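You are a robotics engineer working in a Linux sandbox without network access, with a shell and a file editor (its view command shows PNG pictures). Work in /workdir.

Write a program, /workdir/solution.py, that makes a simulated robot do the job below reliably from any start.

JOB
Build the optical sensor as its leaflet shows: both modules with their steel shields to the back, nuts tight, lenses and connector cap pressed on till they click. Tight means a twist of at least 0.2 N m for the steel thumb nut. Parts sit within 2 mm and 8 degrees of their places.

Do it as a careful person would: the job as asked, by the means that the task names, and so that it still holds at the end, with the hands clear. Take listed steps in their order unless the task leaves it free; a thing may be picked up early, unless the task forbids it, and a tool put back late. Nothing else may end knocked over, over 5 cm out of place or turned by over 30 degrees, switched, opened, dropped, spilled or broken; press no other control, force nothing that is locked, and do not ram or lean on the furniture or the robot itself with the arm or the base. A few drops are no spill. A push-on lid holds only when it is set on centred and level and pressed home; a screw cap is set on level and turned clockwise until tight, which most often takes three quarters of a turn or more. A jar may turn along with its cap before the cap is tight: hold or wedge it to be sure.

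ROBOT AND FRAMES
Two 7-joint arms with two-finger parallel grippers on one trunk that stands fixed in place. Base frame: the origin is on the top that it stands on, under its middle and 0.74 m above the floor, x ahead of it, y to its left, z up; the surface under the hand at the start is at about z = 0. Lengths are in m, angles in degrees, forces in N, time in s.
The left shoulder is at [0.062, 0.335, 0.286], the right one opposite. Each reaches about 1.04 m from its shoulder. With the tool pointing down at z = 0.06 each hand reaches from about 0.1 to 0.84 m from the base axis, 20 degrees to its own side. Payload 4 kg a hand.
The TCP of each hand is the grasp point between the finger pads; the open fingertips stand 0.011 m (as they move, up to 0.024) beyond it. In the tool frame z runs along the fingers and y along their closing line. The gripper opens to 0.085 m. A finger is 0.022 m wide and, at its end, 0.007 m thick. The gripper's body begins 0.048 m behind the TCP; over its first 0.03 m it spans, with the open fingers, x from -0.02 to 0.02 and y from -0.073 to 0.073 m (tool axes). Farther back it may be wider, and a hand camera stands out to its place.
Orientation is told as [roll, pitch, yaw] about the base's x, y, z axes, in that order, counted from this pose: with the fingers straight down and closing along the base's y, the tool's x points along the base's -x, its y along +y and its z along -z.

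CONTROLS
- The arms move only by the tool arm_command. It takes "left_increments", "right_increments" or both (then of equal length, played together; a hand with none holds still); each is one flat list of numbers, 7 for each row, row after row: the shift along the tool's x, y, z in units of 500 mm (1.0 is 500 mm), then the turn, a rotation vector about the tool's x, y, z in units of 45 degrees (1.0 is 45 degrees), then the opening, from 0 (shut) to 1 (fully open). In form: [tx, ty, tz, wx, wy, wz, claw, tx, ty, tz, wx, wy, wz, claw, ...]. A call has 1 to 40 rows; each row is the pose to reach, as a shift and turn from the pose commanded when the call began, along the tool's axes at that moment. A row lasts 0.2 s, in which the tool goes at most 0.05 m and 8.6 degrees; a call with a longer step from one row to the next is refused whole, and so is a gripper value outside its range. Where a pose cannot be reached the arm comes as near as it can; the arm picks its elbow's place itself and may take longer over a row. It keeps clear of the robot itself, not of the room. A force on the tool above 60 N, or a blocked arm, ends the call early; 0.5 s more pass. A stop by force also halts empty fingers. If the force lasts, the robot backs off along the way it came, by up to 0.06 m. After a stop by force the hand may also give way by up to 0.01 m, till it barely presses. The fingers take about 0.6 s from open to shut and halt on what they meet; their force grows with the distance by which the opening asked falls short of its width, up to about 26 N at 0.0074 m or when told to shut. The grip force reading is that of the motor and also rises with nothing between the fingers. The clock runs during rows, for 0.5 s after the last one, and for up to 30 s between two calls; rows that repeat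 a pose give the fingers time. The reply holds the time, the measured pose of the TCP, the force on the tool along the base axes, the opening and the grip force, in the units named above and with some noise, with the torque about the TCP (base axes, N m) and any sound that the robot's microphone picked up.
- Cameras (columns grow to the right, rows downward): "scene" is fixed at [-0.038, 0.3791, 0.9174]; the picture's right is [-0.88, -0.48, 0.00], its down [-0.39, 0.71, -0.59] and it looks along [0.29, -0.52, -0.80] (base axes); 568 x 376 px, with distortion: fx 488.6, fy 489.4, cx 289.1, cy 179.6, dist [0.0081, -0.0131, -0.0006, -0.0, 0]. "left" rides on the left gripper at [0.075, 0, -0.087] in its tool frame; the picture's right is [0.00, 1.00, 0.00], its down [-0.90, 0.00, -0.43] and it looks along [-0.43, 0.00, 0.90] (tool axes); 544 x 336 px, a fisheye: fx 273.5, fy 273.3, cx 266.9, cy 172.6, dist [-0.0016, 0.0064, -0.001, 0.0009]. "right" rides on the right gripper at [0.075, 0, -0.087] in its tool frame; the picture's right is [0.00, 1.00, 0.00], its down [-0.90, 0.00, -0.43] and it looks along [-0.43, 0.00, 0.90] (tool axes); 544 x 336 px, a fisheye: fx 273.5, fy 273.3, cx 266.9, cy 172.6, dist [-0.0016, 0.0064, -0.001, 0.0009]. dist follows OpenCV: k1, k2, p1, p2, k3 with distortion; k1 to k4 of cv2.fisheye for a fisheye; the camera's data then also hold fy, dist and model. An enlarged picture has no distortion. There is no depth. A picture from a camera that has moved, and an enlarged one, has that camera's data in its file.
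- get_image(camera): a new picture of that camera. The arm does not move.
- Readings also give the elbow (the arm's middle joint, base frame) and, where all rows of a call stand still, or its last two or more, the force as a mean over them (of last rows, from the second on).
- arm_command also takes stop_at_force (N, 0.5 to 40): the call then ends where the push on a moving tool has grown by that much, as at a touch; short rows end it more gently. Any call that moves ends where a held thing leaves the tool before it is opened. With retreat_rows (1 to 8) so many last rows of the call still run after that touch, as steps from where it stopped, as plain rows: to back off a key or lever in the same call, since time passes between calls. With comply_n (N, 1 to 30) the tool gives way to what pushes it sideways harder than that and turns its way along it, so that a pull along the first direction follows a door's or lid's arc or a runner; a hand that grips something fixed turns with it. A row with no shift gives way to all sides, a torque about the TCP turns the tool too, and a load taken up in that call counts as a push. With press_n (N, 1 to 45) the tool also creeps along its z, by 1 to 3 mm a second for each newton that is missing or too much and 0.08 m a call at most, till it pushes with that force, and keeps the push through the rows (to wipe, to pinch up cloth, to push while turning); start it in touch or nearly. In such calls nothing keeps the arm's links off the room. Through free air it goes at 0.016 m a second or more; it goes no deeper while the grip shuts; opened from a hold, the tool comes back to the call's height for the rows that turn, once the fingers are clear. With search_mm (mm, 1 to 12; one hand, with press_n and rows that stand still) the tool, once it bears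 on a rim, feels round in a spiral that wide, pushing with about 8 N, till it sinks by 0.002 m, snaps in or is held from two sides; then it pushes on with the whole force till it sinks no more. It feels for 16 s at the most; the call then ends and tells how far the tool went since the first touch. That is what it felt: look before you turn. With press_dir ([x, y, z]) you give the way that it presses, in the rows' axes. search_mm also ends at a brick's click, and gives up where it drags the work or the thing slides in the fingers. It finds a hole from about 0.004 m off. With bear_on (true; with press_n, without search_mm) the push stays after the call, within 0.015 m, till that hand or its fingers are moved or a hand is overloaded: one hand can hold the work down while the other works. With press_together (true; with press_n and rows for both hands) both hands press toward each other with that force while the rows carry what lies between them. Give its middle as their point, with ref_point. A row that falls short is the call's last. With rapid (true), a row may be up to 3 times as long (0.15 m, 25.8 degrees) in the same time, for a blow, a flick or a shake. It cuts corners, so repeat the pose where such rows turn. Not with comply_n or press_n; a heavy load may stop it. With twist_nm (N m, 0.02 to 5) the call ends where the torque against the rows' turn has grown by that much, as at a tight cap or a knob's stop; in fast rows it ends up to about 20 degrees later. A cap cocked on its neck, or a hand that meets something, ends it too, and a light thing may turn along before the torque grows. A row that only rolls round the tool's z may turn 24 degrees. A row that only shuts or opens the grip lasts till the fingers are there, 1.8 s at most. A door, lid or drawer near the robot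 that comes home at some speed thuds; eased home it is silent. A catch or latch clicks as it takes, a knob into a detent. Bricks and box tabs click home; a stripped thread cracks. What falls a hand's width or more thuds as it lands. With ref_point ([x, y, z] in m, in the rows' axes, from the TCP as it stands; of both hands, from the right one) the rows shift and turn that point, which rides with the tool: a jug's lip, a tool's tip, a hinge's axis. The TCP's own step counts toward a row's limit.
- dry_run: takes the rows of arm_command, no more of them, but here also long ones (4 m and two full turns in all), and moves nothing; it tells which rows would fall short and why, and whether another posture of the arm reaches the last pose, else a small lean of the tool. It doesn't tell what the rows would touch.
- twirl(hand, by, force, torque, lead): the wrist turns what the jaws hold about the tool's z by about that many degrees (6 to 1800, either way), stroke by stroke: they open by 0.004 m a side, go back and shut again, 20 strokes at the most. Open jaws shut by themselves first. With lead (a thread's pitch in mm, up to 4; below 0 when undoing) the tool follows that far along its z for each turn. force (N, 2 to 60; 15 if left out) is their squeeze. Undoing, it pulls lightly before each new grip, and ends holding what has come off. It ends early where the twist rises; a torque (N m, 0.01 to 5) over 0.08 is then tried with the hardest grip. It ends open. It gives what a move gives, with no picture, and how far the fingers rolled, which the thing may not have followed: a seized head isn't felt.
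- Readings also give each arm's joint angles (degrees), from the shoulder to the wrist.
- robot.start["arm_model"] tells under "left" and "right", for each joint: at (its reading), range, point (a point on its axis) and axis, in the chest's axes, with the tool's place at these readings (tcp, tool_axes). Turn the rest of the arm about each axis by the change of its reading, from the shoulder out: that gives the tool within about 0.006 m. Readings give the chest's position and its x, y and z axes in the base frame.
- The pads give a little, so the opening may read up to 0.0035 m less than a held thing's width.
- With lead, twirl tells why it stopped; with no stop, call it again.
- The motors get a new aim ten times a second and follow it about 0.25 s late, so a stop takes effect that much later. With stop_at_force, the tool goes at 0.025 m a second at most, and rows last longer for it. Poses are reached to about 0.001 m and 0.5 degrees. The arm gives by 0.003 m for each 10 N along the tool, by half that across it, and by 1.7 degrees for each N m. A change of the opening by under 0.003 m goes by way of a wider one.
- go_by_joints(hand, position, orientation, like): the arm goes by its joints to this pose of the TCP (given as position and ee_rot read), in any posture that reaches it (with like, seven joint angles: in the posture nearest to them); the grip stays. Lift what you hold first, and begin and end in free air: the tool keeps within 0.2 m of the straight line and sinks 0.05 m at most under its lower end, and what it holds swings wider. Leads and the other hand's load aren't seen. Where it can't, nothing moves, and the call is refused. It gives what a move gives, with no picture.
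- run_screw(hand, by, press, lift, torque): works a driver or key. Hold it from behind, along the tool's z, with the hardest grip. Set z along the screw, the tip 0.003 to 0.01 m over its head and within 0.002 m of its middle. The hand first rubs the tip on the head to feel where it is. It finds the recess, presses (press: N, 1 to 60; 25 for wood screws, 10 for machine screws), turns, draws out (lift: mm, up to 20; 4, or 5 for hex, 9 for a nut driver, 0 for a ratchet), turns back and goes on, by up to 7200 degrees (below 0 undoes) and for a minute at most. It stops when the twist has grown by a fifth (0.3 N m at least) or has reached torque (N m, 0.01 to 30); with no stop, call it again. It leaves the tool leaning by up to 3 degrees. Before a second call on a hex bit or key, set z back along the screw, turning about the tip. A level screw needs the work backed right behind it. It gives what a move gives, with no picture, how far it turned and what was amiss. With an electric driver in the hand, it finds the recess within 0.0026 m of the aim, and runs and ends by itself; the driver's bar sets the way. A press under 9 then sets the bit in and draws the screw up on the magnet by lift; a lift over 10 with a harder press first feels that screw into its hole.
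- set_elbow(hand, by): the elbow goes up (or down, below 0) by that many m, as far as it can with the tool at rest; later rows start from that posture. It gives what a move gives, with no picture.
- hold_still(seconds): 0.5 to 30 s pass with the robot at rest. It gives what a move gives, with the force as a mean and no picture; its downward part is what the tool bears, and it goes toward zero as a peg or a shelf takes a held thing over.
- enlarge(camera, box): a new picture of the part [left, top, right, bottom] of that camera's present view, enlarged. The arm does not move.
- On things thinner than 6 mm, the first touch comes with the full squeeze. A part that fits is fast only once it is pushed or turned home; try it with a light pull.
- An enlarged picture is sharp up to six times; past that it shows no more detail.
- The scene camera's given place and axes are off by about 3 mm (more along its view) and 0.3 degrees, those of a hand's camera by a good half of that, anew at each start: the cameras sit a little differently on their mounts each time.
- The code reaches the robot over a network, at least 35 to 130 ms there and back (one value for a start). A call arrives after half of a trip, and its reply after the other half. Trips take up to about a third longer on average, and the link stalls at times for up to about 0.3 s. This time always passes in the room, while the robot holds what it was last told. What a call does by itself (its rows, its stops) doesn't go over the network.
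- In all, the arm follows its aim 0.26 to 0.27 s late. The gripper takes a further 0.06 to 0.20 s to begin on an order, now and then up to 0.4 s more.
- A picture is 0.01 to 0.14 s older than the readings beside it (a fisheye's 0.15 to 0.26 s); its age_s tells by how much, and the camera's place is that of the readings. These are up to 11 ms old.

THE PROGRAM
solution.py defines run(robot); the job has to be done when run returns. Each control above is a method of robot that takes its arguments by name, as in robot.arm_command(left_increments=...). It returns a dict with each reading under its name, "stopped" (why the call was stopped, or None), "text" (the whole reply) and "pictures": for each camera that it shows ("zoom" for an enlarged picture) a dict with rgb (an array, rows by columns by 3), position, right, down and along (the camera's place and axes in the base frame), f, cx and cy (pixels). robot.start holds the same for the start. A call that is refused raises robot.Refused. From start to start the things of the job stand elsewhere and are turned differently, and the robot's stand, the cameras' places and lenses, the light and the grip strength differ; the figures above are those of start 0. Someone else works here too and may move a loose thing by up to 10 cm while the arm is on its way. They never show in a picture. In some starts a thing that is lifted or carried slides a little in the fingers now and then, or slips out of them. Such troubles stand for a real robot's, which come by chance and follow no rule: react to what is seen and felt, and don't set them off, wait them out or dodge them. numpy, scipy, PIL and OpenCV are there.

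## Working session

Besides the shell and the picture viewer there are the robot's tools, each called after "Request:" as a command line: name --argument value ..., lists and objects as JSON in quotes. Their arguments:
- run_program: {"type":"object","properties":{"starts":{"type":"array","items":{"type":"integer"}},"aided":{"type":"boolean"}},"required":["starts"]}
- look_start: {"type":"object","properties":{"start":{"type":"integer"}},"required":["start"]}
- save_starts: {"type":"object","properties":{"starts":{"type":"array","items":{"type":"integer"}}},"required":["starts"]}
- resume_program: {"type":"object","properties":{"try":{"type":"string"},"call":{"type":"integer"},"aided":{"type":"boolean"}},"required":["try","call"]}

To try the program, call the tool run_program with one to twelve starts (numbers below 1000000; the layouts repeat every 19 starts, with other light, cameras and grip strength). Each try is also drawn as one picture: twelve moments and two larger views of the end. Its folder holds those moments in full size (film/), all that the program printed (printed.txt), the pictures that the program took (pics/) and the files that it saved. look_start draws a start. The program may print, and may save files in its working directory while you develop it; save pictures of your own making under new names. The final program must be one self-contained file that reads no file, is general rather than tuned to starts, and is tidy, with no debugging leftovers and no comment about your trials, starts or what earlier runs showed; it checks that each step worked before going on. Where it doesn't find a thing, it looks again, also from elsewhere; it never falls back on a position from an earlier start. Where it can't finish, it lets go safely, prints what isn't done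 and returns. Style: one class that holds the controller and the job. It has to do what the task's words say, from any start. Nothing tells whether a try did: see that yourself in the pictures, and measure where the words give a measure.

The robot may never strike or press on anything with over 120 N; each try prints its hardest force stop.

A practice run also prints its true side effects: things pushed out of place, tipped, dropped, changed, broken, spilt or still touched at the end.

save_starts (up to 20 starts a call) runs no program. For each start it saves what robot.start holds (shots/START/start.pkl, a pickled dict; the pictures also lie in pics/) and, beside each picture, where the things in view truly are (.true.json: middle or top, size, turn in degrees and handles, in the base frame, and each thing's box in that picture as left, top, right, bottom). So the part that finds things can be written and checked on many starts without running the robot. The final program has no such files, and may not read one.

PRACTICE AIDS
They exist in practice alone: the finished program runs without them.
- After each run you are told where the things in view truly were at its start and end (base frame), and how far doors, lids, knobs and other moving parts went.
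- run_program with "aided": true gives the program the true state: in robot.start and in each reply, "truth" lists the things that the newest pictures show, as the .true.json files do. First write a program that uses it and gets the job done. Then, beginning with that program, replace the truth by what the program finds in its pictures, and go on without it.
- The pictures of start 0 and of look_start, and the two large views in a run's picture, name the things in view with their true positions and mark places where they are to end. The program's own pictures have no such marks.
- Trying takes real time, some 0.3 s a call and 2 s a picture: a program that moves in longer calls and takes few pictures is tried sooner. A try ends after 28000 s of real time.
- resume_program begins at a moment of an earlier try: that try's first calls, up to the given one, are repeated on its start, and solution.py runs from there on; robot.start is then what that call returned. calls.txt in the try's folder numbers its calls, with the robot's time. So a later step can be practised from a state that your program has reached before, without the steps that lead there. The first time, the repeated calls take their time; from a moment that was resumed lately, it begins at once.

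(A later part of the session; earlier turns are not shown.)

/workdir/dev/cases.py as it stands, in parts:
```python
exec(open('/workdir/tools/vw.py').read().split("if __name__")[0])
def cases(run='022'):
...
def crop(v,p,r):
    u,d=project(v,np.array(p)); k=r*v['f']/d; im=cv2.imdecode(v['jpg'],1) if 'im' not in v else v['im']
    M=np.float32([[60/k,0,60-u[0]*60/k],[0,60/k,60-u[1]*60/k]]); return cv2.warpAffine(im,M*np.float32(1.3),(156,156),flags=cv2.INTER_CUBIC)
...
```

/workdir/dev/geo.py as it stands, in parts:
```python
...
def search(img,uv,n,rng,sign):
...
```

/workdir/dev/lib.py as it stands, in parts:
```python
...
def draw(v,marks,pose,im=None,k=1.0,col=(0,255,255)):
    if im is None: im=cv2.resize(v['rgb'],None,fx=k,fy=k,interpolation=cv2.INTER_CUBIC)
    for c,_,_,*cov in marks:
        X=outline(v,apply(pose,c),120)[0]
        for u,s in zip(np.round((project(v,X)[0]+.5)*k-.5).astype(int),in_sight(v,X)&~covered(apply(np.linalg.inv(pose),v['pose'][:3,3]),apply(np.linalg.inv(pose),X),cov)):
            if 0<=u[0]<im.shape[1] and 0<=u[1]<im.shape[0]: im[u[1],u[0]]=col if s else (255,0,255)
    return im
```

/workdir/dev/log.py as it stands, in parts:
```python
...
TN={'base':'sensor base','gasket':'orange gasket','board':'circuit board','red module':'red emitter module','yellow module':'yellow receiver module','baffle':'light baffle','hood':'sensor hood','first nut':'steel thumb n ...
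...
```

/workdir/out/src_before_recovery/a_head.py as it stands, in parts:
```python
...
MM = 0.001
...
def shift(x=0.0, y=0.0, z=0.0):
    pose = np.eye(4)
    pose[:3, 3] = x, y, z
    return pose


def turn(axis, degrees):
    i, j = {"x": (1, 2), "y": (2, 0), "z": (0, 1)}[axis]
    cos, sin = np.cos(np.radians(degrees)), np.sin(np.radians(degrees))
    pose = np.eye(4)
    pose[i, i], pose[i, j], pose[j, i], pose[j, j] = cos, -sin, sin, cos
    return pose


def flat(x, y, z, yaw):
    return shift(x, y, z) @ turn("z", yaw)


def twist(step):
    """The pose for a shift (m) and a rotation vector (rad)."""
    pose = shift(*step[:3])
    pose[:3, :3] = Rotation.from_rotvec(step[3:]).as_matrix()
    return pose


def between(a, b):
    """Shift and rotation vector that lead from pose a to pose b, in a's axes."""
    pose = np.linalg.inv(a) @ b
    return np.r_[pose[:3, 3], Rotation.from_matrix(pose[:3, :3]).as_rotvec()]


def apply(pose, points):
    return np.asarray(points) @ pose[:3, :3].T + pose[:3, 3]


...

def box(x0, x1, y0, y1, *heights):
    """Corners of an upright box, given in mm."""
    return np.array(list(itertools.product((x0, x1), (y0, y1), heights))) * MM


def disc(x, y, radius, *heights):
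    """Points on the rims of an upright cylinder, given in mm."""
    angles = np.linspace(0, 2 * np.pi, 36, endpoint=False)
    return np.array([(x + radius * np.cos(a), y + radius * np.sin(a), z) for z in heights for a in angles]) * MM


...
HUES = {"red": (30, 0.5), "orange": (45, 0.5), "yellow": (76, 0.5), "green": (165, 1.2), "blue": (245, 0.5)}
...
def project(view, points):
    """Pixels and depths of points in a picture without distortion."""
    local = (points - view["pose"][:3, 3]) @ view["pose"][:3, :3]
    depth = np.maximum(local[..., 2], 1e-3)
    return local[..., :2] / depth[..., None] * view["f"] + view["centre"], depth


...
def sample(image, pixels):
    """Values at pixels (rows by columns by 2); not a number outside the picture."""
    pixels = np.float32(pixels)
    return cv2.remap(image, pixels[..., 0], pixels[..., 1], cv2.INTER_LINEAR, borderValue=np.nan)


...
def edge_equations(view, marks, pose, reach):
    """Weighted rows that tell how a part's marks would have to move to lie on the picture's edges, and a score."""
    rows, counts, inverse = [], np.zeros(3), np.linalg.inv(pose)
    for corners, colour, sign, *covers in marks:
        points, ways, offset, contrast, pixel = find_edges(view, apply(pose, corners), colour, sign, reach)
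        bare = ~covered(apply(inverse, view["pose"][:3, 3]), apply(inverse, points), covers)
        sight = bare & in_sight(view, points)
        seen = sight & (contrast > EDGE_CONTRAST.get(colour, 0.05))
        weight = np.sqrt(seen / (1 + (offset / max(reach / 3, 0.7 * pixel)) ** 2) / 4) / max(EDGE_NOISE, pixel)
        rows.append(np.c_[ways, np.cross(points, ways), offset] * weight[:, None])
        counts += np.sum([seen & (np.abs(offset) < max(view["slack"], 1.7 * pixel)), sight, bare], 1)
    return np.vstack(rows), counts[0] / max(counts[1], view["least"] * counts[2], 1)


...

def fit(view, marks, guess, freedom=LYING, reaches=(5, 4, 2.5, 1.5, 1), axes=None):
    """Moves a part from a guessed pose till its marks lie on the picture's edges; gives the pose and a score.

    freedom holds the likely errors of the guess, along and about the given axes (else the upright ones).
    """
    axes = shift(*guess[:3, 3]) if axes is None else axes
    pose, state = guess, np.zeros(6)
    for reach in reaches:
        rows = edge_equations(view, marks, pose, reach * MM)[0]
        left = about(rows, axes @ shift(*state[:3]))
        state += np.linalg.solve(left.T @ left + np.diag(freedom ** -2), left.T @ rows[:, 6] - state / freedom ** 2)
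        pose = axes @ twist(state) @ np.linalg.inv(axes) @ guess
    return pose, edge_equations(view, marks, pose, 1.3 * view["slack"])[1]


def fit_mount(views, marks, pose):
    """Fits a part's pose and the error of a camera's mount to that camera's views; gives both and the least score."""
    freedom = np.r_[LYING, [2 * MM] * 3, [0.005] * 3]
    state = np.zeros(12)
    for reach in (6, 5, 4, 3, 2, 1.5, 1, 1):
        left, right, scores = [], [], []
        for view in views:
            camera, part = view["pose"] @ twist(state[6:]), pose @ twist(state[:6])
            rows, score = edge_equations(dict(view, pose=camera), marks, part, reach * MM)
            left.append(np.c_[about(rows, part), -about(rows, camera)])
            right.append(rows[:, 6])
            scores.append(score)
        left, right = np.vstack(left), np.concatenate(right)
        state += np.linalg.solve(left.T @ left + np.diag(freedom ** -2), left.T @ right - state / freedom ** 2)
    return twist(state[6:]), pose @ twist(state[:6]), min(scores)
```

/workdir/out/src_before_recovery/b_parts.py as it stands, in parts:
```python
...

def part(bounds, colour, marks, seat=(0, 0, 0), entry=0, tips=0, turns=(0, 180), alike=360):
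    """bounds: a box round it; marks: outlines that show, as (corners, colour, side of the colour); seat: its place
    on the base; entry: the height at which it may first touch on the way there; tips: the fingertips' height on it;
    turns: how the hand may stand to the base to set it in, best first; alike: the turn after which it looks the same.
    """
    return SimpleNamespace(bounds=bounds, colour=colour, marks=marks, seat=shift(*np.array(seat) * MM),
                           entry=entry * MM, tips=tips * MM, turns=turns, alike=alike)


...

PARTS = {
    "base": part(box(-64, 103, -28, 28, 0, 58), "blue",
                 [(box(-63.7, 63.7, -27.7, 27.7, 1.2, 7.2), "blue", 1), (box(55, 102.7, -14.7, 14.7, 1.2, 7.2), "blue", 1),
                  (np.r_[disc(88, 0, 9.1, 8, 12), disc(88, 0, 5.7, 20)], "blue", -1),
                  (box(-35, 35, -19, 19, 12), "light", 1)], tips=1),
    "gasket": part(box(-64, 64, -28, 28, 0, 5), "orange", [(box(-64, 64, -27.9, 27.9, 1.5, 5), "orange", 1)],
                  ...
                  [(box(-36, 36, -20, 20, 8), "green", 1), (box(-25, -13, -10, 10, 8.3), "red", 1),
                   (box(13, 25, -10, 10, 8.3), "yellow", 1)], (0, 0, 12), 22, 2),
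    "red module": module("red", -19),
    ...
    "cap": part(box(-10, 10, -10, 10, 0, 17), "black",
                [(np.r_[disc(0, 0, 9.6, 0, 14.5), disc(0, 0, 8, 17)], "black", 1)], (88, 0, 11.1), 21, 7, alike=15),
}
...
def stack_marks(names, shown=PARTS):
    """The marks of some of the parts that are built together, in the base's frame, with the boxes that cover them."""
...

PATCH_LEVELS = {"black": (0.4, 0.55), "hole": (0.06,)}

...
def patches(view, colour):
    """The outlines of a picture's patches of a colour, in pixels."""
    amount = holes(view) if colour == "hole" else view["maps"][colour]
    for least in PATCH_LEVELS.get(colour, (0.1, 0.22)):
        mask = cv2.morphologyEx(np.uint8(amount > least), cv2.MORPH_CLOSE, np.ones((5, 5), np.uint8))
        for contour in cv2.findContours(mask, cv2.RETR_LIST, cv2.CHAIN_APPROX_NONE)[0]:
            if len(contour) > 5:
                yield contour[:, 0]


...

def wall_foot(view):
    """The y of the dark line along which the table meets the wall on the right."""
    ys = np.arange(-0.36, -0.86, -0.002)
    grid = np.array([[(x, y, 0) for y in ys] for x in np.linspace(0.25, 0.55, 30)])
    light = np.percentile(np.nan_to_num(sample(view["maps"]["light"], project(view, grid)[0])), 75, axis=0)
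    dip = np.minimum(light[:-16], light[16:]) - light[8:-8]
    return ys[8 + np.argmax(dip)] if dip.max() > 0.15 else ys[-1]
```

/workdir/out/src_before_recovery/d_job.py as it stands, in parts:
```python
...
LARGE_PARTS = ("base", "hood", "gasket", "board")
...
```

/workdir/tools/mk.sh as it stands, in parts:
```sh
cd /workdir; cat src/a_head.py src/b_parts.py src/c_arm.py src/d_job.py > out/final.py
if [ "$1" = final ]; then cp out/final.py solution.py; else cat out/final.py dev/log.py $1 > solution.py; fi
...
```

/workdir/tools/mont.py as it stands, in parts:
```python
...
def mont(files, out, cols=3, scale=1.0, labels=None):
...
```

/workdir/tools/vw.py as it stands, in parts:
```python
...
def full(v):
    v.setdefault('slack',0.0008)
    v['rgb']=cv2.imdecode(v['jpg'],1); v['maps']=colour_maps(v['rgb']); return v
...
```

View /workdir/out/a.png

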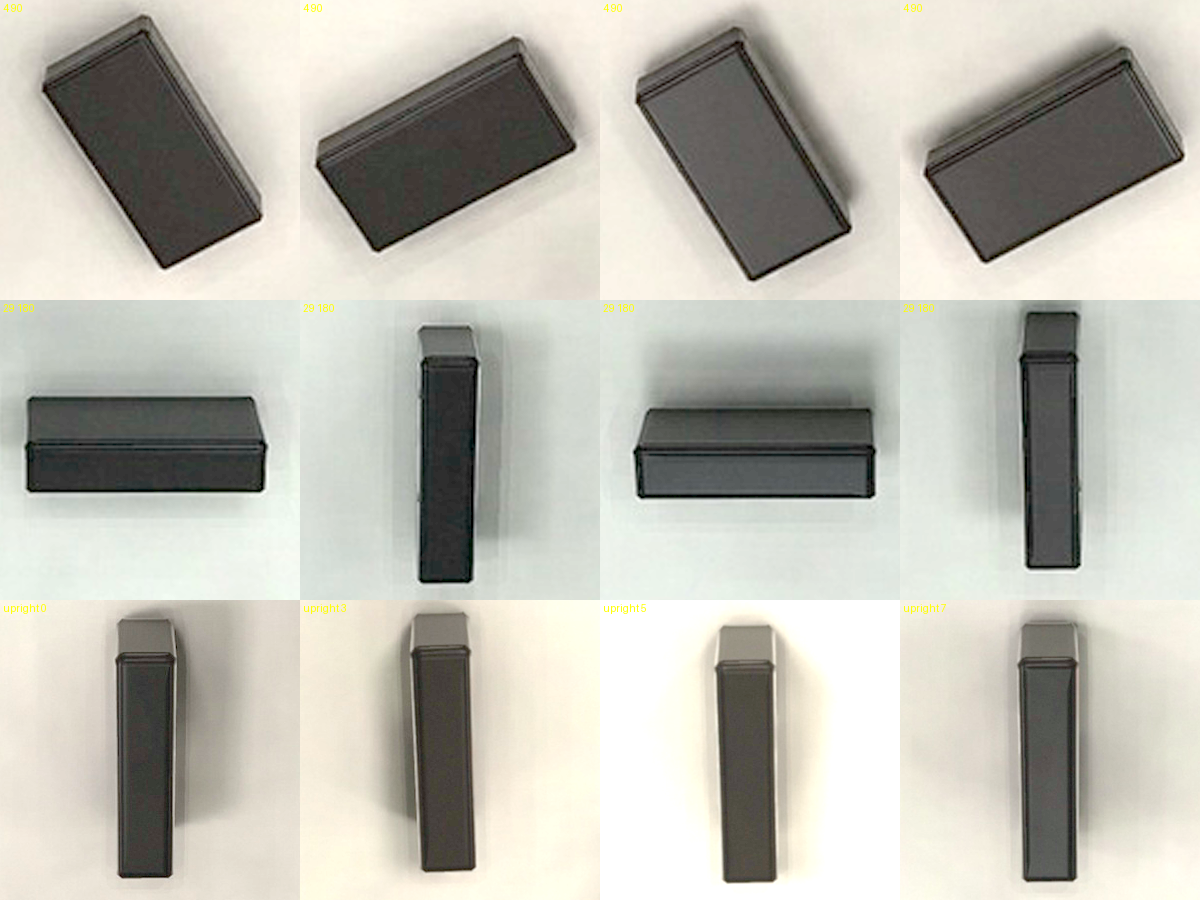

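```bash
cd /workdir && cat > /tmp/e.py <<'E'
import sys; sys.path.insert(0,'/workdir/tools'); from ed import *
p='src/a_head.py'
sub(p,'''    """Weighted rows that tell how a part's marks would have to move to lie on the picture's edges, and a score."""''',
'''    """Weighted rows that tell how a part's marks would have to move to lie on the picture's edges,
    and the counts of their points that do lie there and that should."""''')
sub(p,'''    return np.vstack(rows), counts[0] / max(counts[1], view["least"] * counts[2], 1)
''','''    return np.vstack(rows), np.array([counts[0], max(counts[1], view["least"] * counts[2], 1)])


def tally(views, marks, pose):
    return sum(edge_equations(view, marks, pose, 1.3 * view["slack"])[1] for view in views)
''')
sub(p,'def fit(view, marks, guess','def fit(views, marks, guess')
sub(p,"till its marks lie on the picture's edges; gives","till its marks lie on the pictures' edges; gives")
sub(p,'rows = edge_equations(view, marks, pose, reach * MM)[0]','rows = np.vstack([edge_equations(view, marks, pose, reach * MM)[0] for view in views])')
sub(p,'return pose, edge_equations(view, marks, pose, 1.3 * view["slack"])[1]','return pose, np.divide(*tally(views, marks, pose))')
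sub(p,'rows, score = edge_equations(dict','rows, counts = edge_equations(dict')
sub(p,'scores.append(score)','scores.append(np.divide(*counts))')
sub(p,'''def box(x0''','''def tilt_of(pose):
    return np.degrees(np.arccos(np.clip(pose[2, 2], -1, 1)))


def box(x0''')
p='src/d_job.py'
s=open('/workdir/'+p).read().replace('fit(view, ','fit([view], '); open('/workdir/'+p,'w').write(s)
p='src/b_parts.py'
between(p,'def part(bounds','PARTS = {','''def part(bounds, colour, marks, seat=(0, 0, 0), entry=0, tips=0, turns=(0, 180), alike=360, body=None, under=()):
    """bounds: a box round it; marks: outlines that show from above, as (corners, colour, side of the colour);
    seat: its place on the base; entry: the height at which it may first touch on the way there; tips: the fingertips'
    height on it; turns: how the hand may stand to the base to set it in, best first; alike: the turn after which it
    looks the same; body: its outline from any side, if not the first mark; under: the marks of its underside.
    """
    body = body or marks[0]
    waist = box(-1000, 1000, -1000, 1000, -0.1, 0.1)[[0, -1]] + (0, 0, bounds[-1, 2] / 2)
    faces = [(*mark, waist) for mark in [*marks, *under] if mark is not body]
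    return SimpleNamespace(bounds=bounds, colour=colour, marks=marks, seat=shift(*np.array(seat) * MM), entry=entry * MM,
                           tips=tips * MM, turns=turns, alike=alike, all_round=[body, *faces], reversible=not faces)


def module(colour, x):
    marks = [(box(-7.2, 7.2, -12.75, 12.75, 0.6, 6.8), colour, 1), (box(-5.5, 5.5, 2.1, 11.1, 7.7, 8.7), colour, -1),
             (disc(0, -4, 2.7, 8.6), colour, -1)]
    return part(box(-7.5, 7.5, -13, 13, 0, 9), colour, marks, (x, 0, 20), 25, 3.2, (0, 180, 90, 270))


def nut(x):
    marks = [(disc(0, 0, 11.9, 15), "light", 0), (disc(0, 0, 3.8, 15), "light", -1)]
    under = [(disc(0, 0, 11.9, 3), "light", 0), (disc(0, 0, 7.2, 0), "light", 0), (disc(0, 0, 3.8, 0), "light", -1)]
    return part(box(-12.2, 12.2, -12.2, 12.2, 0, 15), "steel", marks, (x, 0, 42.6), 57, 4, range(0, 360, 30), 15,
                (disc(0, 0, 11.9, 3, 15), "light", 0), under)


def lens(colour, x):
    barrel, glass, spigot = disc(0, 0, 11.7, 2.4, 14.1), disc(0, 0, 8.8, 17.3), disc(0, 0, 7.7, 0, 2.4)
    marks = [(np.r_[barrel, disc(0, 0, 11.3, 17)], colour, 1), (glass, colour, -1), (glass, "black", 1)]
    return part(box(-12, 12, -12, 12, 0, 18), colour, marks, (x, 0, 39.3), 45, 7, alike=15,
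                under=[(spigot, colour, -1), (spigot, "black", 1)])


''')
sub(p,'''(box(13, 25, -10, 10, 8.3), "yellow", 1)], (0, 0, 12), 22, 2),''','''(box(13, 25, -10, 10, 8.3), "yellow", 1)], (0, 0, 12), 22, 2, body=(box(-36, 36, -20, 20, 0, 8), "green", 1)),''')
sub(p,'''"black", 1)], (88, 0, 11.1), 21, 7, alike=15),''','''"black", 1)], (88, 0, 11.1), 21, 7, alike=15,
                under=[(disc(0, 0, 6.8, 0), "light", 0)]),''')
sub(p,'"hole": (0.06,)','"steel": (0.06,)')
sub(p,'if colour == "hole"','if colour == "steel"')
sub(p,'''def wall_foot(view):''','''def stray(view, colour, known):
    """Where a picture shows a colour that no known thing explains (1), where not (-1), and where it can't tell (0).

    Steel shows by its glints and edges. known holds marks, each with its thing's pose.
    """
    maps = view["maps"]
    strongest = np.max([maps[hue] for hue in HUES], 0)
    if colour == "steel":
        detail = np.abs(maps["light"] - cv2.GaussianBlur(maps["light"], (0, 0), 3))
        shown = np.clip(cv2.GaussianBlur(detail * (strongest < 0.12), (0, 0), 5) / 0.02 - 1, -1, 1)
    else:
        shown = (maps[colour] > 0.45 if colour == "black" else maps[colour] >= np.maximum(strongest, 0.12)) * 2.0 - 1
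    explained = np.zeros(shown.shape, np.uint8)
    for (corners, own, sign, *_), pose in known:
        hull = cv2.convexHull(np.int32(project(view, apply(pose, corners))[0]))
        cv2.fillConvexPoly(explained, hull, int(sign >= 0 and own == colour.replace("steel", "light")))
    explained = cv2.dilate(explained, np.ones((9, 9), np.uint8))
    return cv2.GaussianBlur(np.float32(np.where(explained, np.minimum(shown, 0), shown)), (0, 0), 2)


def rough_poses(views, part, point, known, count=1500):
    """Poses near a point in which a part's rims lie on its colour in all pictures, best first, by random search."""
    maps = [stray(view, part.colour, known) for view in views]
    low, high = part.all_round[0][0].min(0), part.all_round[0][0].max(0)
    rim = disc(0, 0, 1000, 1, -1)[::3] * (1, 1, 1000)
    if part.alike > 90:
        rim[:, :2] /= np.abs(rim[:, :2]).max(1, keepdims=True)
    rim, random = rim * ((high - low) / 2 - 1.5 * MM), np.random.default_rng(0)

    def worth(turns, middles):
        points = rim @ turns.as_matrix().transpose(0, 2, 1) + middles[:, None]
        shown = sum(np.nan_to_num(sample(image, project(view, points)[0]), nan=-0.3) for view, image in zip(views, maps))
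        lowest = points[..., 2].min(1)
        return shown.mean(1) / len(views) + 100 * np.minimum(lowest, 0) - 2 * lowest

    turns = Rotation.random(count, random_state=random)
    middles = random.uniform((-0.06, -0.06, 0), (0.06, 0.06, 0.06), (count, 3)) + (*point[:2], 0)
    best = worth(turns, middles)
    for step in np.geomspace(1, 0.08, 120):
        steps = random.normal(size=(2, count, 3)) * step * (random.random((2, count, 1)) < 0.7)
        new_turns, new_middles = Rotation.from_rotvec(0.7 * steps[0]) * turns, middles + 0.02 * steps[1]
        new = worth(new_turns, new_middles)
        better = new > best
        turns[better], middles[better], best[better] = new_turns[better], new_middles[better], new[better]
    order = np.argsort(-best)
    return [twist(np.r_[middles[k], turns[k].as_rotvec()]) @ shift(*-(low + high) / 2) for k in order]


TUMBLED = np.array([0.02, 0.02, 0.01, 0.5, 0.5, 0.5])


def locate(views, part, starts):
    """The pose, in any attitude, in which a part best explains the pictures' edges, and its score."""
    def refined(poses, reaches):
        fits = [fit(views, part.all_round, pose, TUMBLED, reaches) for pose in poses]
        return sorted(fits, key=lambda found: -tally(views, part.all_round, found[0]) @ (1.7, -0.7))

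    middle = shift(*part.bounds.mean(0))
    flips = [middle @ turn("x", x) @ turn("z", z) @ np.linalg.inv(middle) for x in (0, 180) for z in (0, 180)]
    likeliest = [pose for pose, _ in refined(starts, (6, 4, 2.5, 1.5))[:5]]
    pose, score = refined([pose @ flip for pose in likeliest for flip in flips], (3, 2, 1.5, 1, 1))[0]
    return pose @ flips[2] if part.reversible and pose[2, 2] < 0 else pose, score


def wall_foot(view):''')
E
python3 /tmp/e.py; cat > dev/l1.py <<'E'
__name__='x'
exec(open('/workdir/dev/cases.py').read())
C=cases(); sel=eval(sys.argv[1]); ims=[];lab=[]
for i in sel:
    c=C[i]; name=c['name']; part=PARTS[name]; V=[dict(full(v),least=0.6,slack=0.001) for v in c['V']]; t0=time.time()
    pl={n:p for n,p in c['places'].items() if n not in(name,'base')}
    known=[(m,c['places']['base']) for m in stack_marks(c['built'])]
    for t in {str(t['centre']):t for v in V for t in v['truth']}.values():
        n=[k for k in PARTS if TN[k]==t['name']]
        if n and t['centre']!=c['t']['centre'] and (n[0] not in c['built'] or 'nut' in n[0]): known.append(((box(-15,15,-15,15,-10,10) if n[0] not in LARGE_PARTS else PARTS[n[0]].all_round[0][0]-PARTS[n[0]].bounds.mean(0),PARTS[n[0]].all_round[0][1],1),flat(*t['centre'],t['yaw'])))
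    R=rough_poses(V,part,c['point'],known); t1=time.time()
    seat=c['places']['base']@part.seat
    starts=R[:30]+([shift(z=z)@seat for z in (0,0.005)] if np.linalg.norm(seat[:2,3]-c['point'][:2])<0.06 else [])
    P,s=locate(V,part,starts); e=(apply(P,part.bounds.mean(0))-c['t']['centre'])*1000; r=(apply(R[0],part.bounds.mean(0))-c['t']['centre'])*1000
    dt=abs(tilt_of(P)-c['t']['tilt']); dt=min(dt,abs(180-tilt_of(P)-c['t']['tilt'])) if part.reversible else dt
    bad=np.linalg.norm(e)>(3 if c['cal'] else 5) or dt>8
    print(i,name,'' if c['cal'] else 'uncal',c['t']['tilt'],'-> %.0f s=%.2f'%(tilt_of(P),s),np.round(e,1),'rough %.0f'%np.linalg.norm(r),'%.0f+%.0fs'%(t1-t0,time.time()-t1),'BAD'*int(bad),flush=True)
    if bad or len(sel)<9:
        for v in (V*2)[:4]: v['im']=draw(v,part.all_round,P,v['rgb'].copy()); ims.append(crop(v,c['t']['centre'],np.abs(part.bounds).max()+0.012)); lab.append(f"{i} {name[-6:]}")
    for v in c['V']: v.pop('maps'); v.pop('rgb')
if ims: mont(ims,'/workdir/out/a.png',8,1.0,lab)
E
export OMP_NUM_THREADS=1; (python3 dev/l1.py "range(0,63,2)" > out/l1a.txt; cp out/a.png out/a1.png) & python3 dev/l1.py "range(1,63,2)" > out/l1b.txt; wait; cat out/l1a.txt out/l1b.txt | sort -k2,3 | cut -c1-100
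```

```text
36 baffle  0 -> 1 s=0.77 [ 1.1 -0.9 -1.2] rough 7 2+2s 
29 baffle  180 -> 1 s=1.00 [-0.5 -1.  -0.8] rough 1 3+2s 
21 baffle  51 -> 48 s=0.93 [ 0.1 -1.5  1. ] rough 3 3+3s 
4 baffle  90 -> 86 s=0.93 [-0.9  0.2  0.1] rough 2 4+4s 
1 board  0 -> 0 s=0.88 [-1.   0.6 -0.5] rough 1 4+11s 
11 board  0 -> 1 s=0.88 [ 1.   0.9 -0.5] rough 5 3+11s 
56 cap  0 -> 179 s=0.78 [-0.  -0.8 -2.2] rough 1 2+3s BAD
53 cap  147 -> 145 s=0.93 [-0.3  1.   0.3] rough 3 2+3s 
27 cap  180 -> 178 s=0.96 [-0.2 -1.  -0.7] rough 2 3+5s 
42 cap  180 -> 179 s=0.95 [ 0.8 -0.4 -0.6] rough 1 2+3s 
48 cap  90 -> 120 s=0.51 [ 26.7 -45.2  19.2] rough 57 2+3s BAD
59 cap  90 -> 90 s=0.95 [ 0.8 -0.4 -0.6] rough 2 2+3s 
10 cap uncal 180 -> 178 s=0.96 [-0.1 -0.7  0.8] rough 1 4+6s 
18 cap uncal 180 -> 178 s=0.85 [ 0.9 -0.1 -7.2] rough 3 3+5s BAD
35 cap uncal 180 -> 165 s=0.71 [0.2 0.4 3.8] rough 3 2+3s BAD
62 cap uncal 180 -> 176 s=0.87 [ 0.7 -0.2 -1.3] rough 2 2+3s 
14 first nut  90 -> 92 s=0.67 [2.3 1.4 1.7] rough 3 3+18s BAD
23 first nut  0 -> 144 s=0.60 [22.1 72.3 -0.6] rough 76 2+18s BAD
31 first nut uncal 0 -> 89 s=0.66 [ 13.4 -71.7   6.4] rough 74 2+8s BAD
38 first nut uncal 0 -> 4 s=0.77 [0.2 0.7 1.4] rough 4 2+8s 
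44 first nut  180 -> 179 s=0.97 [-0.3  0.9 -0.8] rough 5 2+8s 
49 first nut  0 -> 0 s=0.98 [-0.8  0.7  0.4] rough 4 2+9s 
6 first nut  90 -> 111 s=0.65 [ 0.3 -1.3  2.1] rough 1 4+18s BAD
0 gasket  0 -> 1 s=0.99 [-0.9  0.1  0.3] rough 4 4+4s 
43 hood  0 -> 1 s=0.87 [ 0.  -0.6 -0.9] rough 1 2+4s 
5 hood  0 -> 0 s=0.92 [-0.8  0.5 -0.4] rough 2 4+10s 
22 hood uncal 0 -> 1 s=0.54 [-0.4 -0.6 -2.3] rough 1 3+7s 
30 hood uncal 0 -> 177 s=0.44 [-0.3  0.1  3.6] rough 1 2+4s BAD
37 hood uncal 0 -> 1 s=0.55 [-0.7  1.2  1.1] rough 5 2+4s 
16 red lens uncal 180 -> 180 s=0.85 [ 1.6 -0.9 -8.1] rough 3 4+12s BAD
25 red lens  0 -> 1 s=0.99 [ 0.1 -1.6  0.5] rough 4 4+15s 
33 red lens  90 -> 88 s=0.74 [-0.3 -1.7  0.4] rough 2 2+7s 
40 red lens  90 -> 89 s=0.75 [ 1.  -0.3  0.6] rough 1 2+7s 
46 red lens  180 -> 179 s=0.92 [ 0.3 -0.7 -1.7] rough 2 2+7s 
51 red lens  0 -> 1 s=0.99 [ 0.9 -0.1  0.6] rough 3 2+7s 
54 red lens  180 -> 180 s=0.95 [-0.1 -0.  -1.4] rough 2 2+7s 
57 red lens  0 -> 1 s=0.99 [1.3 0.2 0.3] rough 2 2+8s 
60 red lens  0 -> 0 s=1.00 [-1.2 -0.2  0.3] rough 2 2+8s 
8 red lens uncal 0 -> 1 s=0.99 [ 0.4 -1.   1.6] rough 3 4+19s 
12 red module  90 -> 91 s=0.69 [0.9 1.2 0.1] rough 5 3+8s 
19 red module  0 -> 1 s=0.97 [ 0.3 -0.6 -0. ] rough 3 4+9s 
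2 red module  180 -> 147 s=0.91 [-0.9  0.3  1.1] rough 2 3+9s BAD
15 second nut  90 -> 88 s=0.68 [0.5 1.5 4.3] rough 1 3+16s BAD
24 second nut  90 -> 102 s=0.65 [ 9.3 -4.  -0.8] rough 12 4+18s BAD
32 second nut  90 -> 144 s=0.76 [ 47.4 -49.7  -5.3] rough 69 2+9s BAD
39 second nut  0 -> 83 s=0.60 [6.8 0.9 2.8] rough 6 2+8s BAD
45 second nut  90 -> 88 s=0.63 [ 1.  -3.6  3.5] rough 3 2+8s BAD
50 second nut  90 -> 86 s=0.67 [ 2.2  2.1 -3. ] rough 60 2+9s BAD
7 second nut uncal 0 -> 82 s=0.59 [5.9 0.5 3.7] rough 8 3+16s BAD
17 yellow lens uncal 180 -> 1 s=0.80 [ 0.7 -1.1 -8.6] rough 2 2+10s BAD
26 yellow lens  180 -> 179 s=0.96 [ 0.3 -1.  -1.4] rough 2 4+14s 
34 yellow lens uncal 180 -> 169 s=0.48 [0.5 1.7 2.7] rough 3 2+7s BAD
41 yellow lens  90 -> 85 s=0.72 [ 0.2 -2.4  0.4] rough 4 2+7s 
47 yellow lens  0 -> 2 s=0.99 [ 0.5 -0.8  0.1] rough 4 2+7s 
52 yellow lens  180 -> 179 s=0.96 [ 0.8 -0.2 -1.4] rough 1 2+7s 
55 yellow lens  90 -> 90 s=0.74 [-0.7 -0.5  0.7] rough 3 2+7s 
58 yellow lens  0 -> 1 s=0.99 [ 1.3 -0.5  0.4] rough 2 2+8s 
61 yellow lens  180 -> 180 s=0.97 [-1.2  0.5 -1.4] rough 2 2+7s 
9 yellow lens  180 -> 179 s=0.99 [-0.9 -0.2 -1.7] rough 1 4+15s 
13 yellow module  90 -> 91 s=0.83 [-0.1  1.2  0.2] rough 2 4+10s 
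20 yellow module  180 -> 174 s=0.99 [-0.3 -1.2  0.2] rough 1 4+9s 
28 yellow module  0 -> 96 s=0.54 [ 0.1  3.  -8.7] rough 9 3+6s BAD
3 yellow module  90 -> 87 s=0.81 [-0.6 -0.3 -0.5] rough 3 4+11s 
```

```bash
cd /workdir; ls; wc -l src/*.py dev/*.py tools/*; cat src/a_head.py
```

```text
dev
out
pics
runs
shots
solution.py
src
start0
tools
   224 src/a_head.py
   216 src/b_parts.py
   115 src/c_arm.py
   643 src/d_job.py
    94 dev/base.py
    15 dev/c1.py
    16 dev/c10.py
     3 dev/c2.py
     8 dev/c3.py
    15 dev/c4.py
    13 dev/c5.py
    13 dev/c6.py
    39 dev/c7.py
    17 dev/c8.py
    17 dev/c9.py
    24 dev/cases.py
    24 dev/e1.py
    25 dev/e2.py
    34 dev/e3.py
    63 dev/e4.py
    15 dev/e5.py
    41 dev/fake.py
    11 dev/g1.py
    23 dev/g2.py
    31 dev/g3.py
    20 dev/g4.py
   126 dev/geo.py
    21 dev/l1.py
    22 dev/lib.py
    79 dev/log.py
    69 dev/m0.py
    19 dev/m1.py
    28 dev/m2.py
    34 dev/m3.py
    13 dev/m4.py
    12 dev/m5.py
     8 dev/m6.py
    20 dev/s1.py
    13 dev/t1.py
    19 dev/t2.py
    16 dev/t3.py
    12 dev/t4.py
    10 dev/t5.py
    16 dev/t6.py
     8 dev/t7.py
    60 dev/v1.py
    64 dev/x1.py
    19 tools/an.py
     4 tools/ed.py
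    23 tools/lay.py
     3 tools/mk.sh
    15 tools/mont.py
     5 tools/show.py
     8 tools/vs.py
    16 tools/vw.py
  2521 total
import itertools
from types import SimpleNamespace

import cv2
import numpy as np
from scipy.sparse.csgraph import dijkstra
from scipy.spatial.transform import Rotation

MM = 0.001


# ---------------------------------------------------------------- geometry

def shift(x=0.0, y=0.0, z=0.0):
    pose = np.eye(4)
    pose[:3, 3] = x, y, z
    return pose


def turn(axis, degrees):
    i, j = {"x": (1, 2), "y": (2, 0), "z": (0, 1)}[axis]
    cos, sin = np.cos(np.radians(degrees)), np.sin(np.radians(degrees))
    pose = np.eye(4)
    pose[i, i], pose[i, j], pose[j, i], pose[j, j] = cos, -sin, sin, cos
    return pose


def flat(x, y, z, yaw):
    return shift(x, y, z) @ turn("z", yaw)


def twist(step):
    """The pose for a shift (m) and a rotation vector (rad)."""
    pose = shift(*step[:3])
    pose[:3, :3] = Rotation.from_rotvec(step[3:]).as_matrix()
    return pose


def between(a, b):
    """Shift and rotation vector that lead from pose a to pose b, in a's axes."""
    pose = np.linalg.inv(a) @ b
    return np.r_[pose[:3, 3], Rotation.from_matrix(pose[:3, :3]).as_rotvec()]


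def apply(pose, points):
    return np.asarray(points) @ pose[:3, :3].T + pose[:3, 3]


def yaw_of(pose):
    return np.degrees(np.arctan2(pose[1, 0], pose[0, 0]))


def tilt_of(pose):
    return np.degrees(np.arccos(np.clip(pose[2, 2], -1, 1)))


def box(x0, x1, y0, y1, *heights):
    """Corners of an upright box, given in mm."""
    return np.array(list(itertools.product((x0, x1), (y0, y1), heights))) * MM


def disc(x, y, radius, *heights):
    """Points on the rims of an upright cylinder, given in mm."""
    angles = np.linspace(0, 2 * np.pi, 36, endpoint=False)
    return np.array([(x + radius * np.cos(a), y + radius * np.sin(a), z) for z in heights for a in angles]) * MM


# ---------------------------------------------------------------- pictures

HUES = {"red": (30, 0.5), "orange": (45, 0.5), "yellow": (76, 0.5), "green": (165, 1.2), "blue": (245, 0.5)}


def colour_maps(rgb):
    """For each colour, how much of it each pixel shows, with the table taken as grey."""
    image = cv2.GaussianBlur(rgb.astype(np.float32), (0, 0), 0.8)
    sample = image[::4, ::4].reshape(-1, 3)
    grey = sample[(np.ptp(sample, axis=1) < 0.3 * sample.max(1)) & (sample.max(1) > 60)]
    table = np.median(grey, 0) if len(grey) > 50 else np.full(3, 140, np.float32)
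    red, green, blue = (image / table).transpose(2, 0, 1)
    light = (red + green + blue) / 3 + 0.07
    a, b = (red - green) / light, (red + green - 2 * blue) / light / 3 ** 0.5
    maps = {"light": np.log(light), "black": np.clip(1.0 - light - 0.5 * light * np.hypot(a, b), 0, 1)}
    for name, (hue, gain) in HUES.items():
        cos, sin = np.float32([np.cos(np.radians(hue)), np.sin(np.radians(hue))])
        maps[name] = np.maximum(0, a * cos + b * sin - np.abs(b * cos - a * sin)) * gain
    return maps


def project(view, points):
    """Pixels and depths of points in a picture without distortion."""
    local = (points - view["pose"][:3, 3]) @ view["pose"][:3, :3]
    depth = np.maximum(local[..., 2], 1e-3)
    return local[..., :2] / depth[..., None] * view["f"] + view["centre"], depth


def on_plane(view, pixels, height):
    """Where the rays through pixels meet a level plane."""
    rays = np.c_[(pixels - view["centre"]) / view["f"], np.ones(len(pixels))] @ view["pose"][:3, :3].T
    origin = view["pose"][:3, 3]
    return origin + rays * ((height - origin[2]) / np.minimum(rays[:, 2:], -1e-3))


def in_sight(view, points):
    """Which points lie in the picture and not behind the robot."""
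    pixels = project(view, points)[0]
    inside = np.all((pixels > 4) & (pixels < np.array(view["maps"]["light"].shape[::-1]) - 5), 1)
    rays, balls = points - view["pose"][:3, 3], view["balls"][:, :3] - view["pose"][:3, 3]
    along = np.clip(rays @ balls.T / np.sum(rays ** 2, 1, keepdims=True), 0, 1)
    misses = np.linalg.norm(along[..., None] * rays[:, None] - balls, axis=2) > view["balls"][:, 3]
    return inside & misses.all(1)


def sample(image, pixels):
    """Values at pixels (rows by columns by 2); not a number outside the picture."""
    pixels = np.float32(pixels)
    return cv2.remap(image, pixels[..., 0], pixels[..., 1], cv2.INTER_LINEAR, borderValue=np.nan)


def outline(view, corners, count=56):
    """Points along the outline of a convex shape, and its outward normals in the picture."""
    pixels = project(view, corners)[0]
    start = cv2.convexHull(np.float32(pixels), returnPoints=False)[:, 0]
    end = np.roll(start, -1)
    sides = pixels[end] - pixels[start]
    lengths = np.hypot(*sides.T) + 1e-9
    ends = np.cumsum(lengths)
    along = (np.arange(count) + 0.5) / count * ends[-1]
    side = np.searchsorted(ends, along)
    back = ((ends[side] - along) / lengths[side])[:, None]
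    points = corners[start[side]] * back + corners[end[side]] * (1 - back)
    return points, sides[side, ::-1] * (1, -1) / lengths[side, None]


def find_edges(view, corners, colour, sign, reach):
    """Looks across a shape's outline for the edge of a colour that lies inside (1), outside (-1) or either (0).

    Gives the outline's points, the ways in which they would have to move, how far (m), and the edges' contrast.
    """
    points, normals = outline(view, corners)
    pixels, depth = project(view, points)
    scale = depth / view["f"]
    span = max(reach / scale.mean(), 2.0)
    pace = max(0.5, span / 16)
    steps = np.arange(-span - 2 * pace, span + 2.01 * pace, pace)
    profile = sample(view["maps"][colour], pixels[:, None] + normals[:, None] * steps[:, None])
    slope = np.nan_to_num(profile[:, :-4] - profile[:, 4:])
    slope, steps = (slope * sign if sign else np.abs(slope)), steps[2:-2]
    peaks = (slope[:, 1:-1] >= slope[:, :-2]) & (slope[:, 1:-1] >= slope[:, 2:])
    best = np.argmax(slope[:, 1:-1] * peaks * np.exp(-0.5 * (steps[1:-1] / span) ** 2), 1) + 1
    rows = np.arange(len(best))
    before, top, after = (slope[rows, best + k] for k in (-1, 0, 1))
    offset = steps[best] + pace * np.clip((before - after) / np.minimum(2 * (before - 2 * top + after), -1e-6), -1, 1)
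    lean = np.sum(normals * (pixels - view["centre"]), 1) / view["f"]
    ways = np.c_[normals, -lean] @ view["pose"][:3, :3].T
    return points, ways, offset * scale, top * peaks[rows, best - 1], scale.mean()


LYING = np.array([0.05, 0.05, 1e-5, 1e-5, 1e-5, 1.0])
EDGE_CONTRAST = {"light": 0.03, "black": 0.08}
EDGE_NOISE = 0.4 * MM


def covered(eye, points, boxes):
    """Which points lie behind one of some boxes (each a low and a high corner), as seen from an eye."""
    ends = (np.reshape(boxes, (-1, 2, 1, 3)) - eye) / (points - eye + 1e-12)
    near, far = ends.min(1).max(2), ends.max(1).min(2)
    return np.any((near < far) & (near < 1), 0)


def edge_equations(view, marks, pose, reach):
    """Weighted rows that tell how a part's marks would have to move to lie on the picture's edges,
    and the counts of their points that do lie there and that should."""
    rows, counts, inverse = [], np.zeros(3), np.linalg.inv(pose)
    for corners, colour, sign, *covers in marks:
        points, ways, offset, contrast, pixel = find_edges(view, apply(pose, corners), colour, sign, reach)
        bare = ~covered(apply(inverse, view["pose"][:3, 3]), apply(inverse, points), covers)
        sight = bare & in_sight(view, points)
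        seen = sight & (contrast > EDGE_CONTRAST.get(colour, 0.05))
        weight = np.sqrt(seen / (1 + (offset / max(reach / 3, 0.7 * pixel)) ** 2) / 4) / max(EDGE_NOISE, pixel)
        rows.append(np.c_[ways, np.cross(points, ways), offset] * weight[:, None])
        counts += np.sum([seen & (np.abs(offset) < max(view["slack"], 1.7 * pixel)), sight, bare], 1)
    return np.vstack(rows), np.array([counts[0], max(counts[1], view["least"] * counts[2], 1)])


def tally(views, marks, pose):
    return sum(edge_equations(view, marks, pose, 1.3 * view["slack"])[1] for view in views)


def about(rows, pose):
    """The rows' left sides for a shift and turn in a pose's own axes."""
    axes, origin = pose[:3, :3], pose[:3, 3]
    return np.c_[rows[:, :3] @ axes, (rows[:, 3:6] - np.cross(origin, rows[:, :3])) @ axes]


def fit(views, marks, guess, freedom=LYING, reaches=(5, 4, 2.5, 1.5, 1), axes=None):
    """Moves a part from a guessed pose till its marks lie on the pictures' edges; gives the pose and a score.

    freedom holds the likely errors of the guess, along and about the given axes (else the upright ones).
    """
    axes = shift(*guess[:3, 3]) if axes is None else axes
    pose, state = guess, np.zeros(6)
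    for reach in reaches:
        rows = np.vstack([edge_equations(view, marks, pose, reach * MM)[0] for view in views])
        left = about(rows, axes @ shift(*state[:3]))
        state += np.linalg.solve(left.T @ left + np.diag(freedom ** -2), left.T @ rows[:, 6] - state / freedom ** 2)
        pose = axes @ twist(state) @ np.linalg.inv(axes) @ guess
    return pose, np.divide(*tally(views, marks, pose))


def fit_mount(views, marks, pose):
    """Fits a part's pose and the error of a camera's mount to that camera's views; gives both and the least score."""
    freedom = np.r_[LYING, [2 * MM] * 3, [0.005] * 3]
    state = np.zeros(12)
    for reach in (6, 5, 4, 3, 2, 1.5, 1, 1):
        left, right, scores = [], [], []
        for view in views:
            camera, part = view["pose"] @ twist(state[6:]), pose @ twist(state[:6])
            rows, counts = edge_equations(dict(view, pose=camera), marks, part, reach * MM)
            left.append(np.c_[about(rows, part), -about(rows, camera)])
            right.append(rows[:, 6])
            scores.append(np.divide(*counts))
        left, right = np.vstack(left), np.concatenate(right)
        state += np.linalg.solve(left.T @ left + np.diag(freedom ** -2), left.T @ right - state / freedom ** 2)
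    return twist(state[6:]), pose @ twist(state[:6]), min(scores)
```

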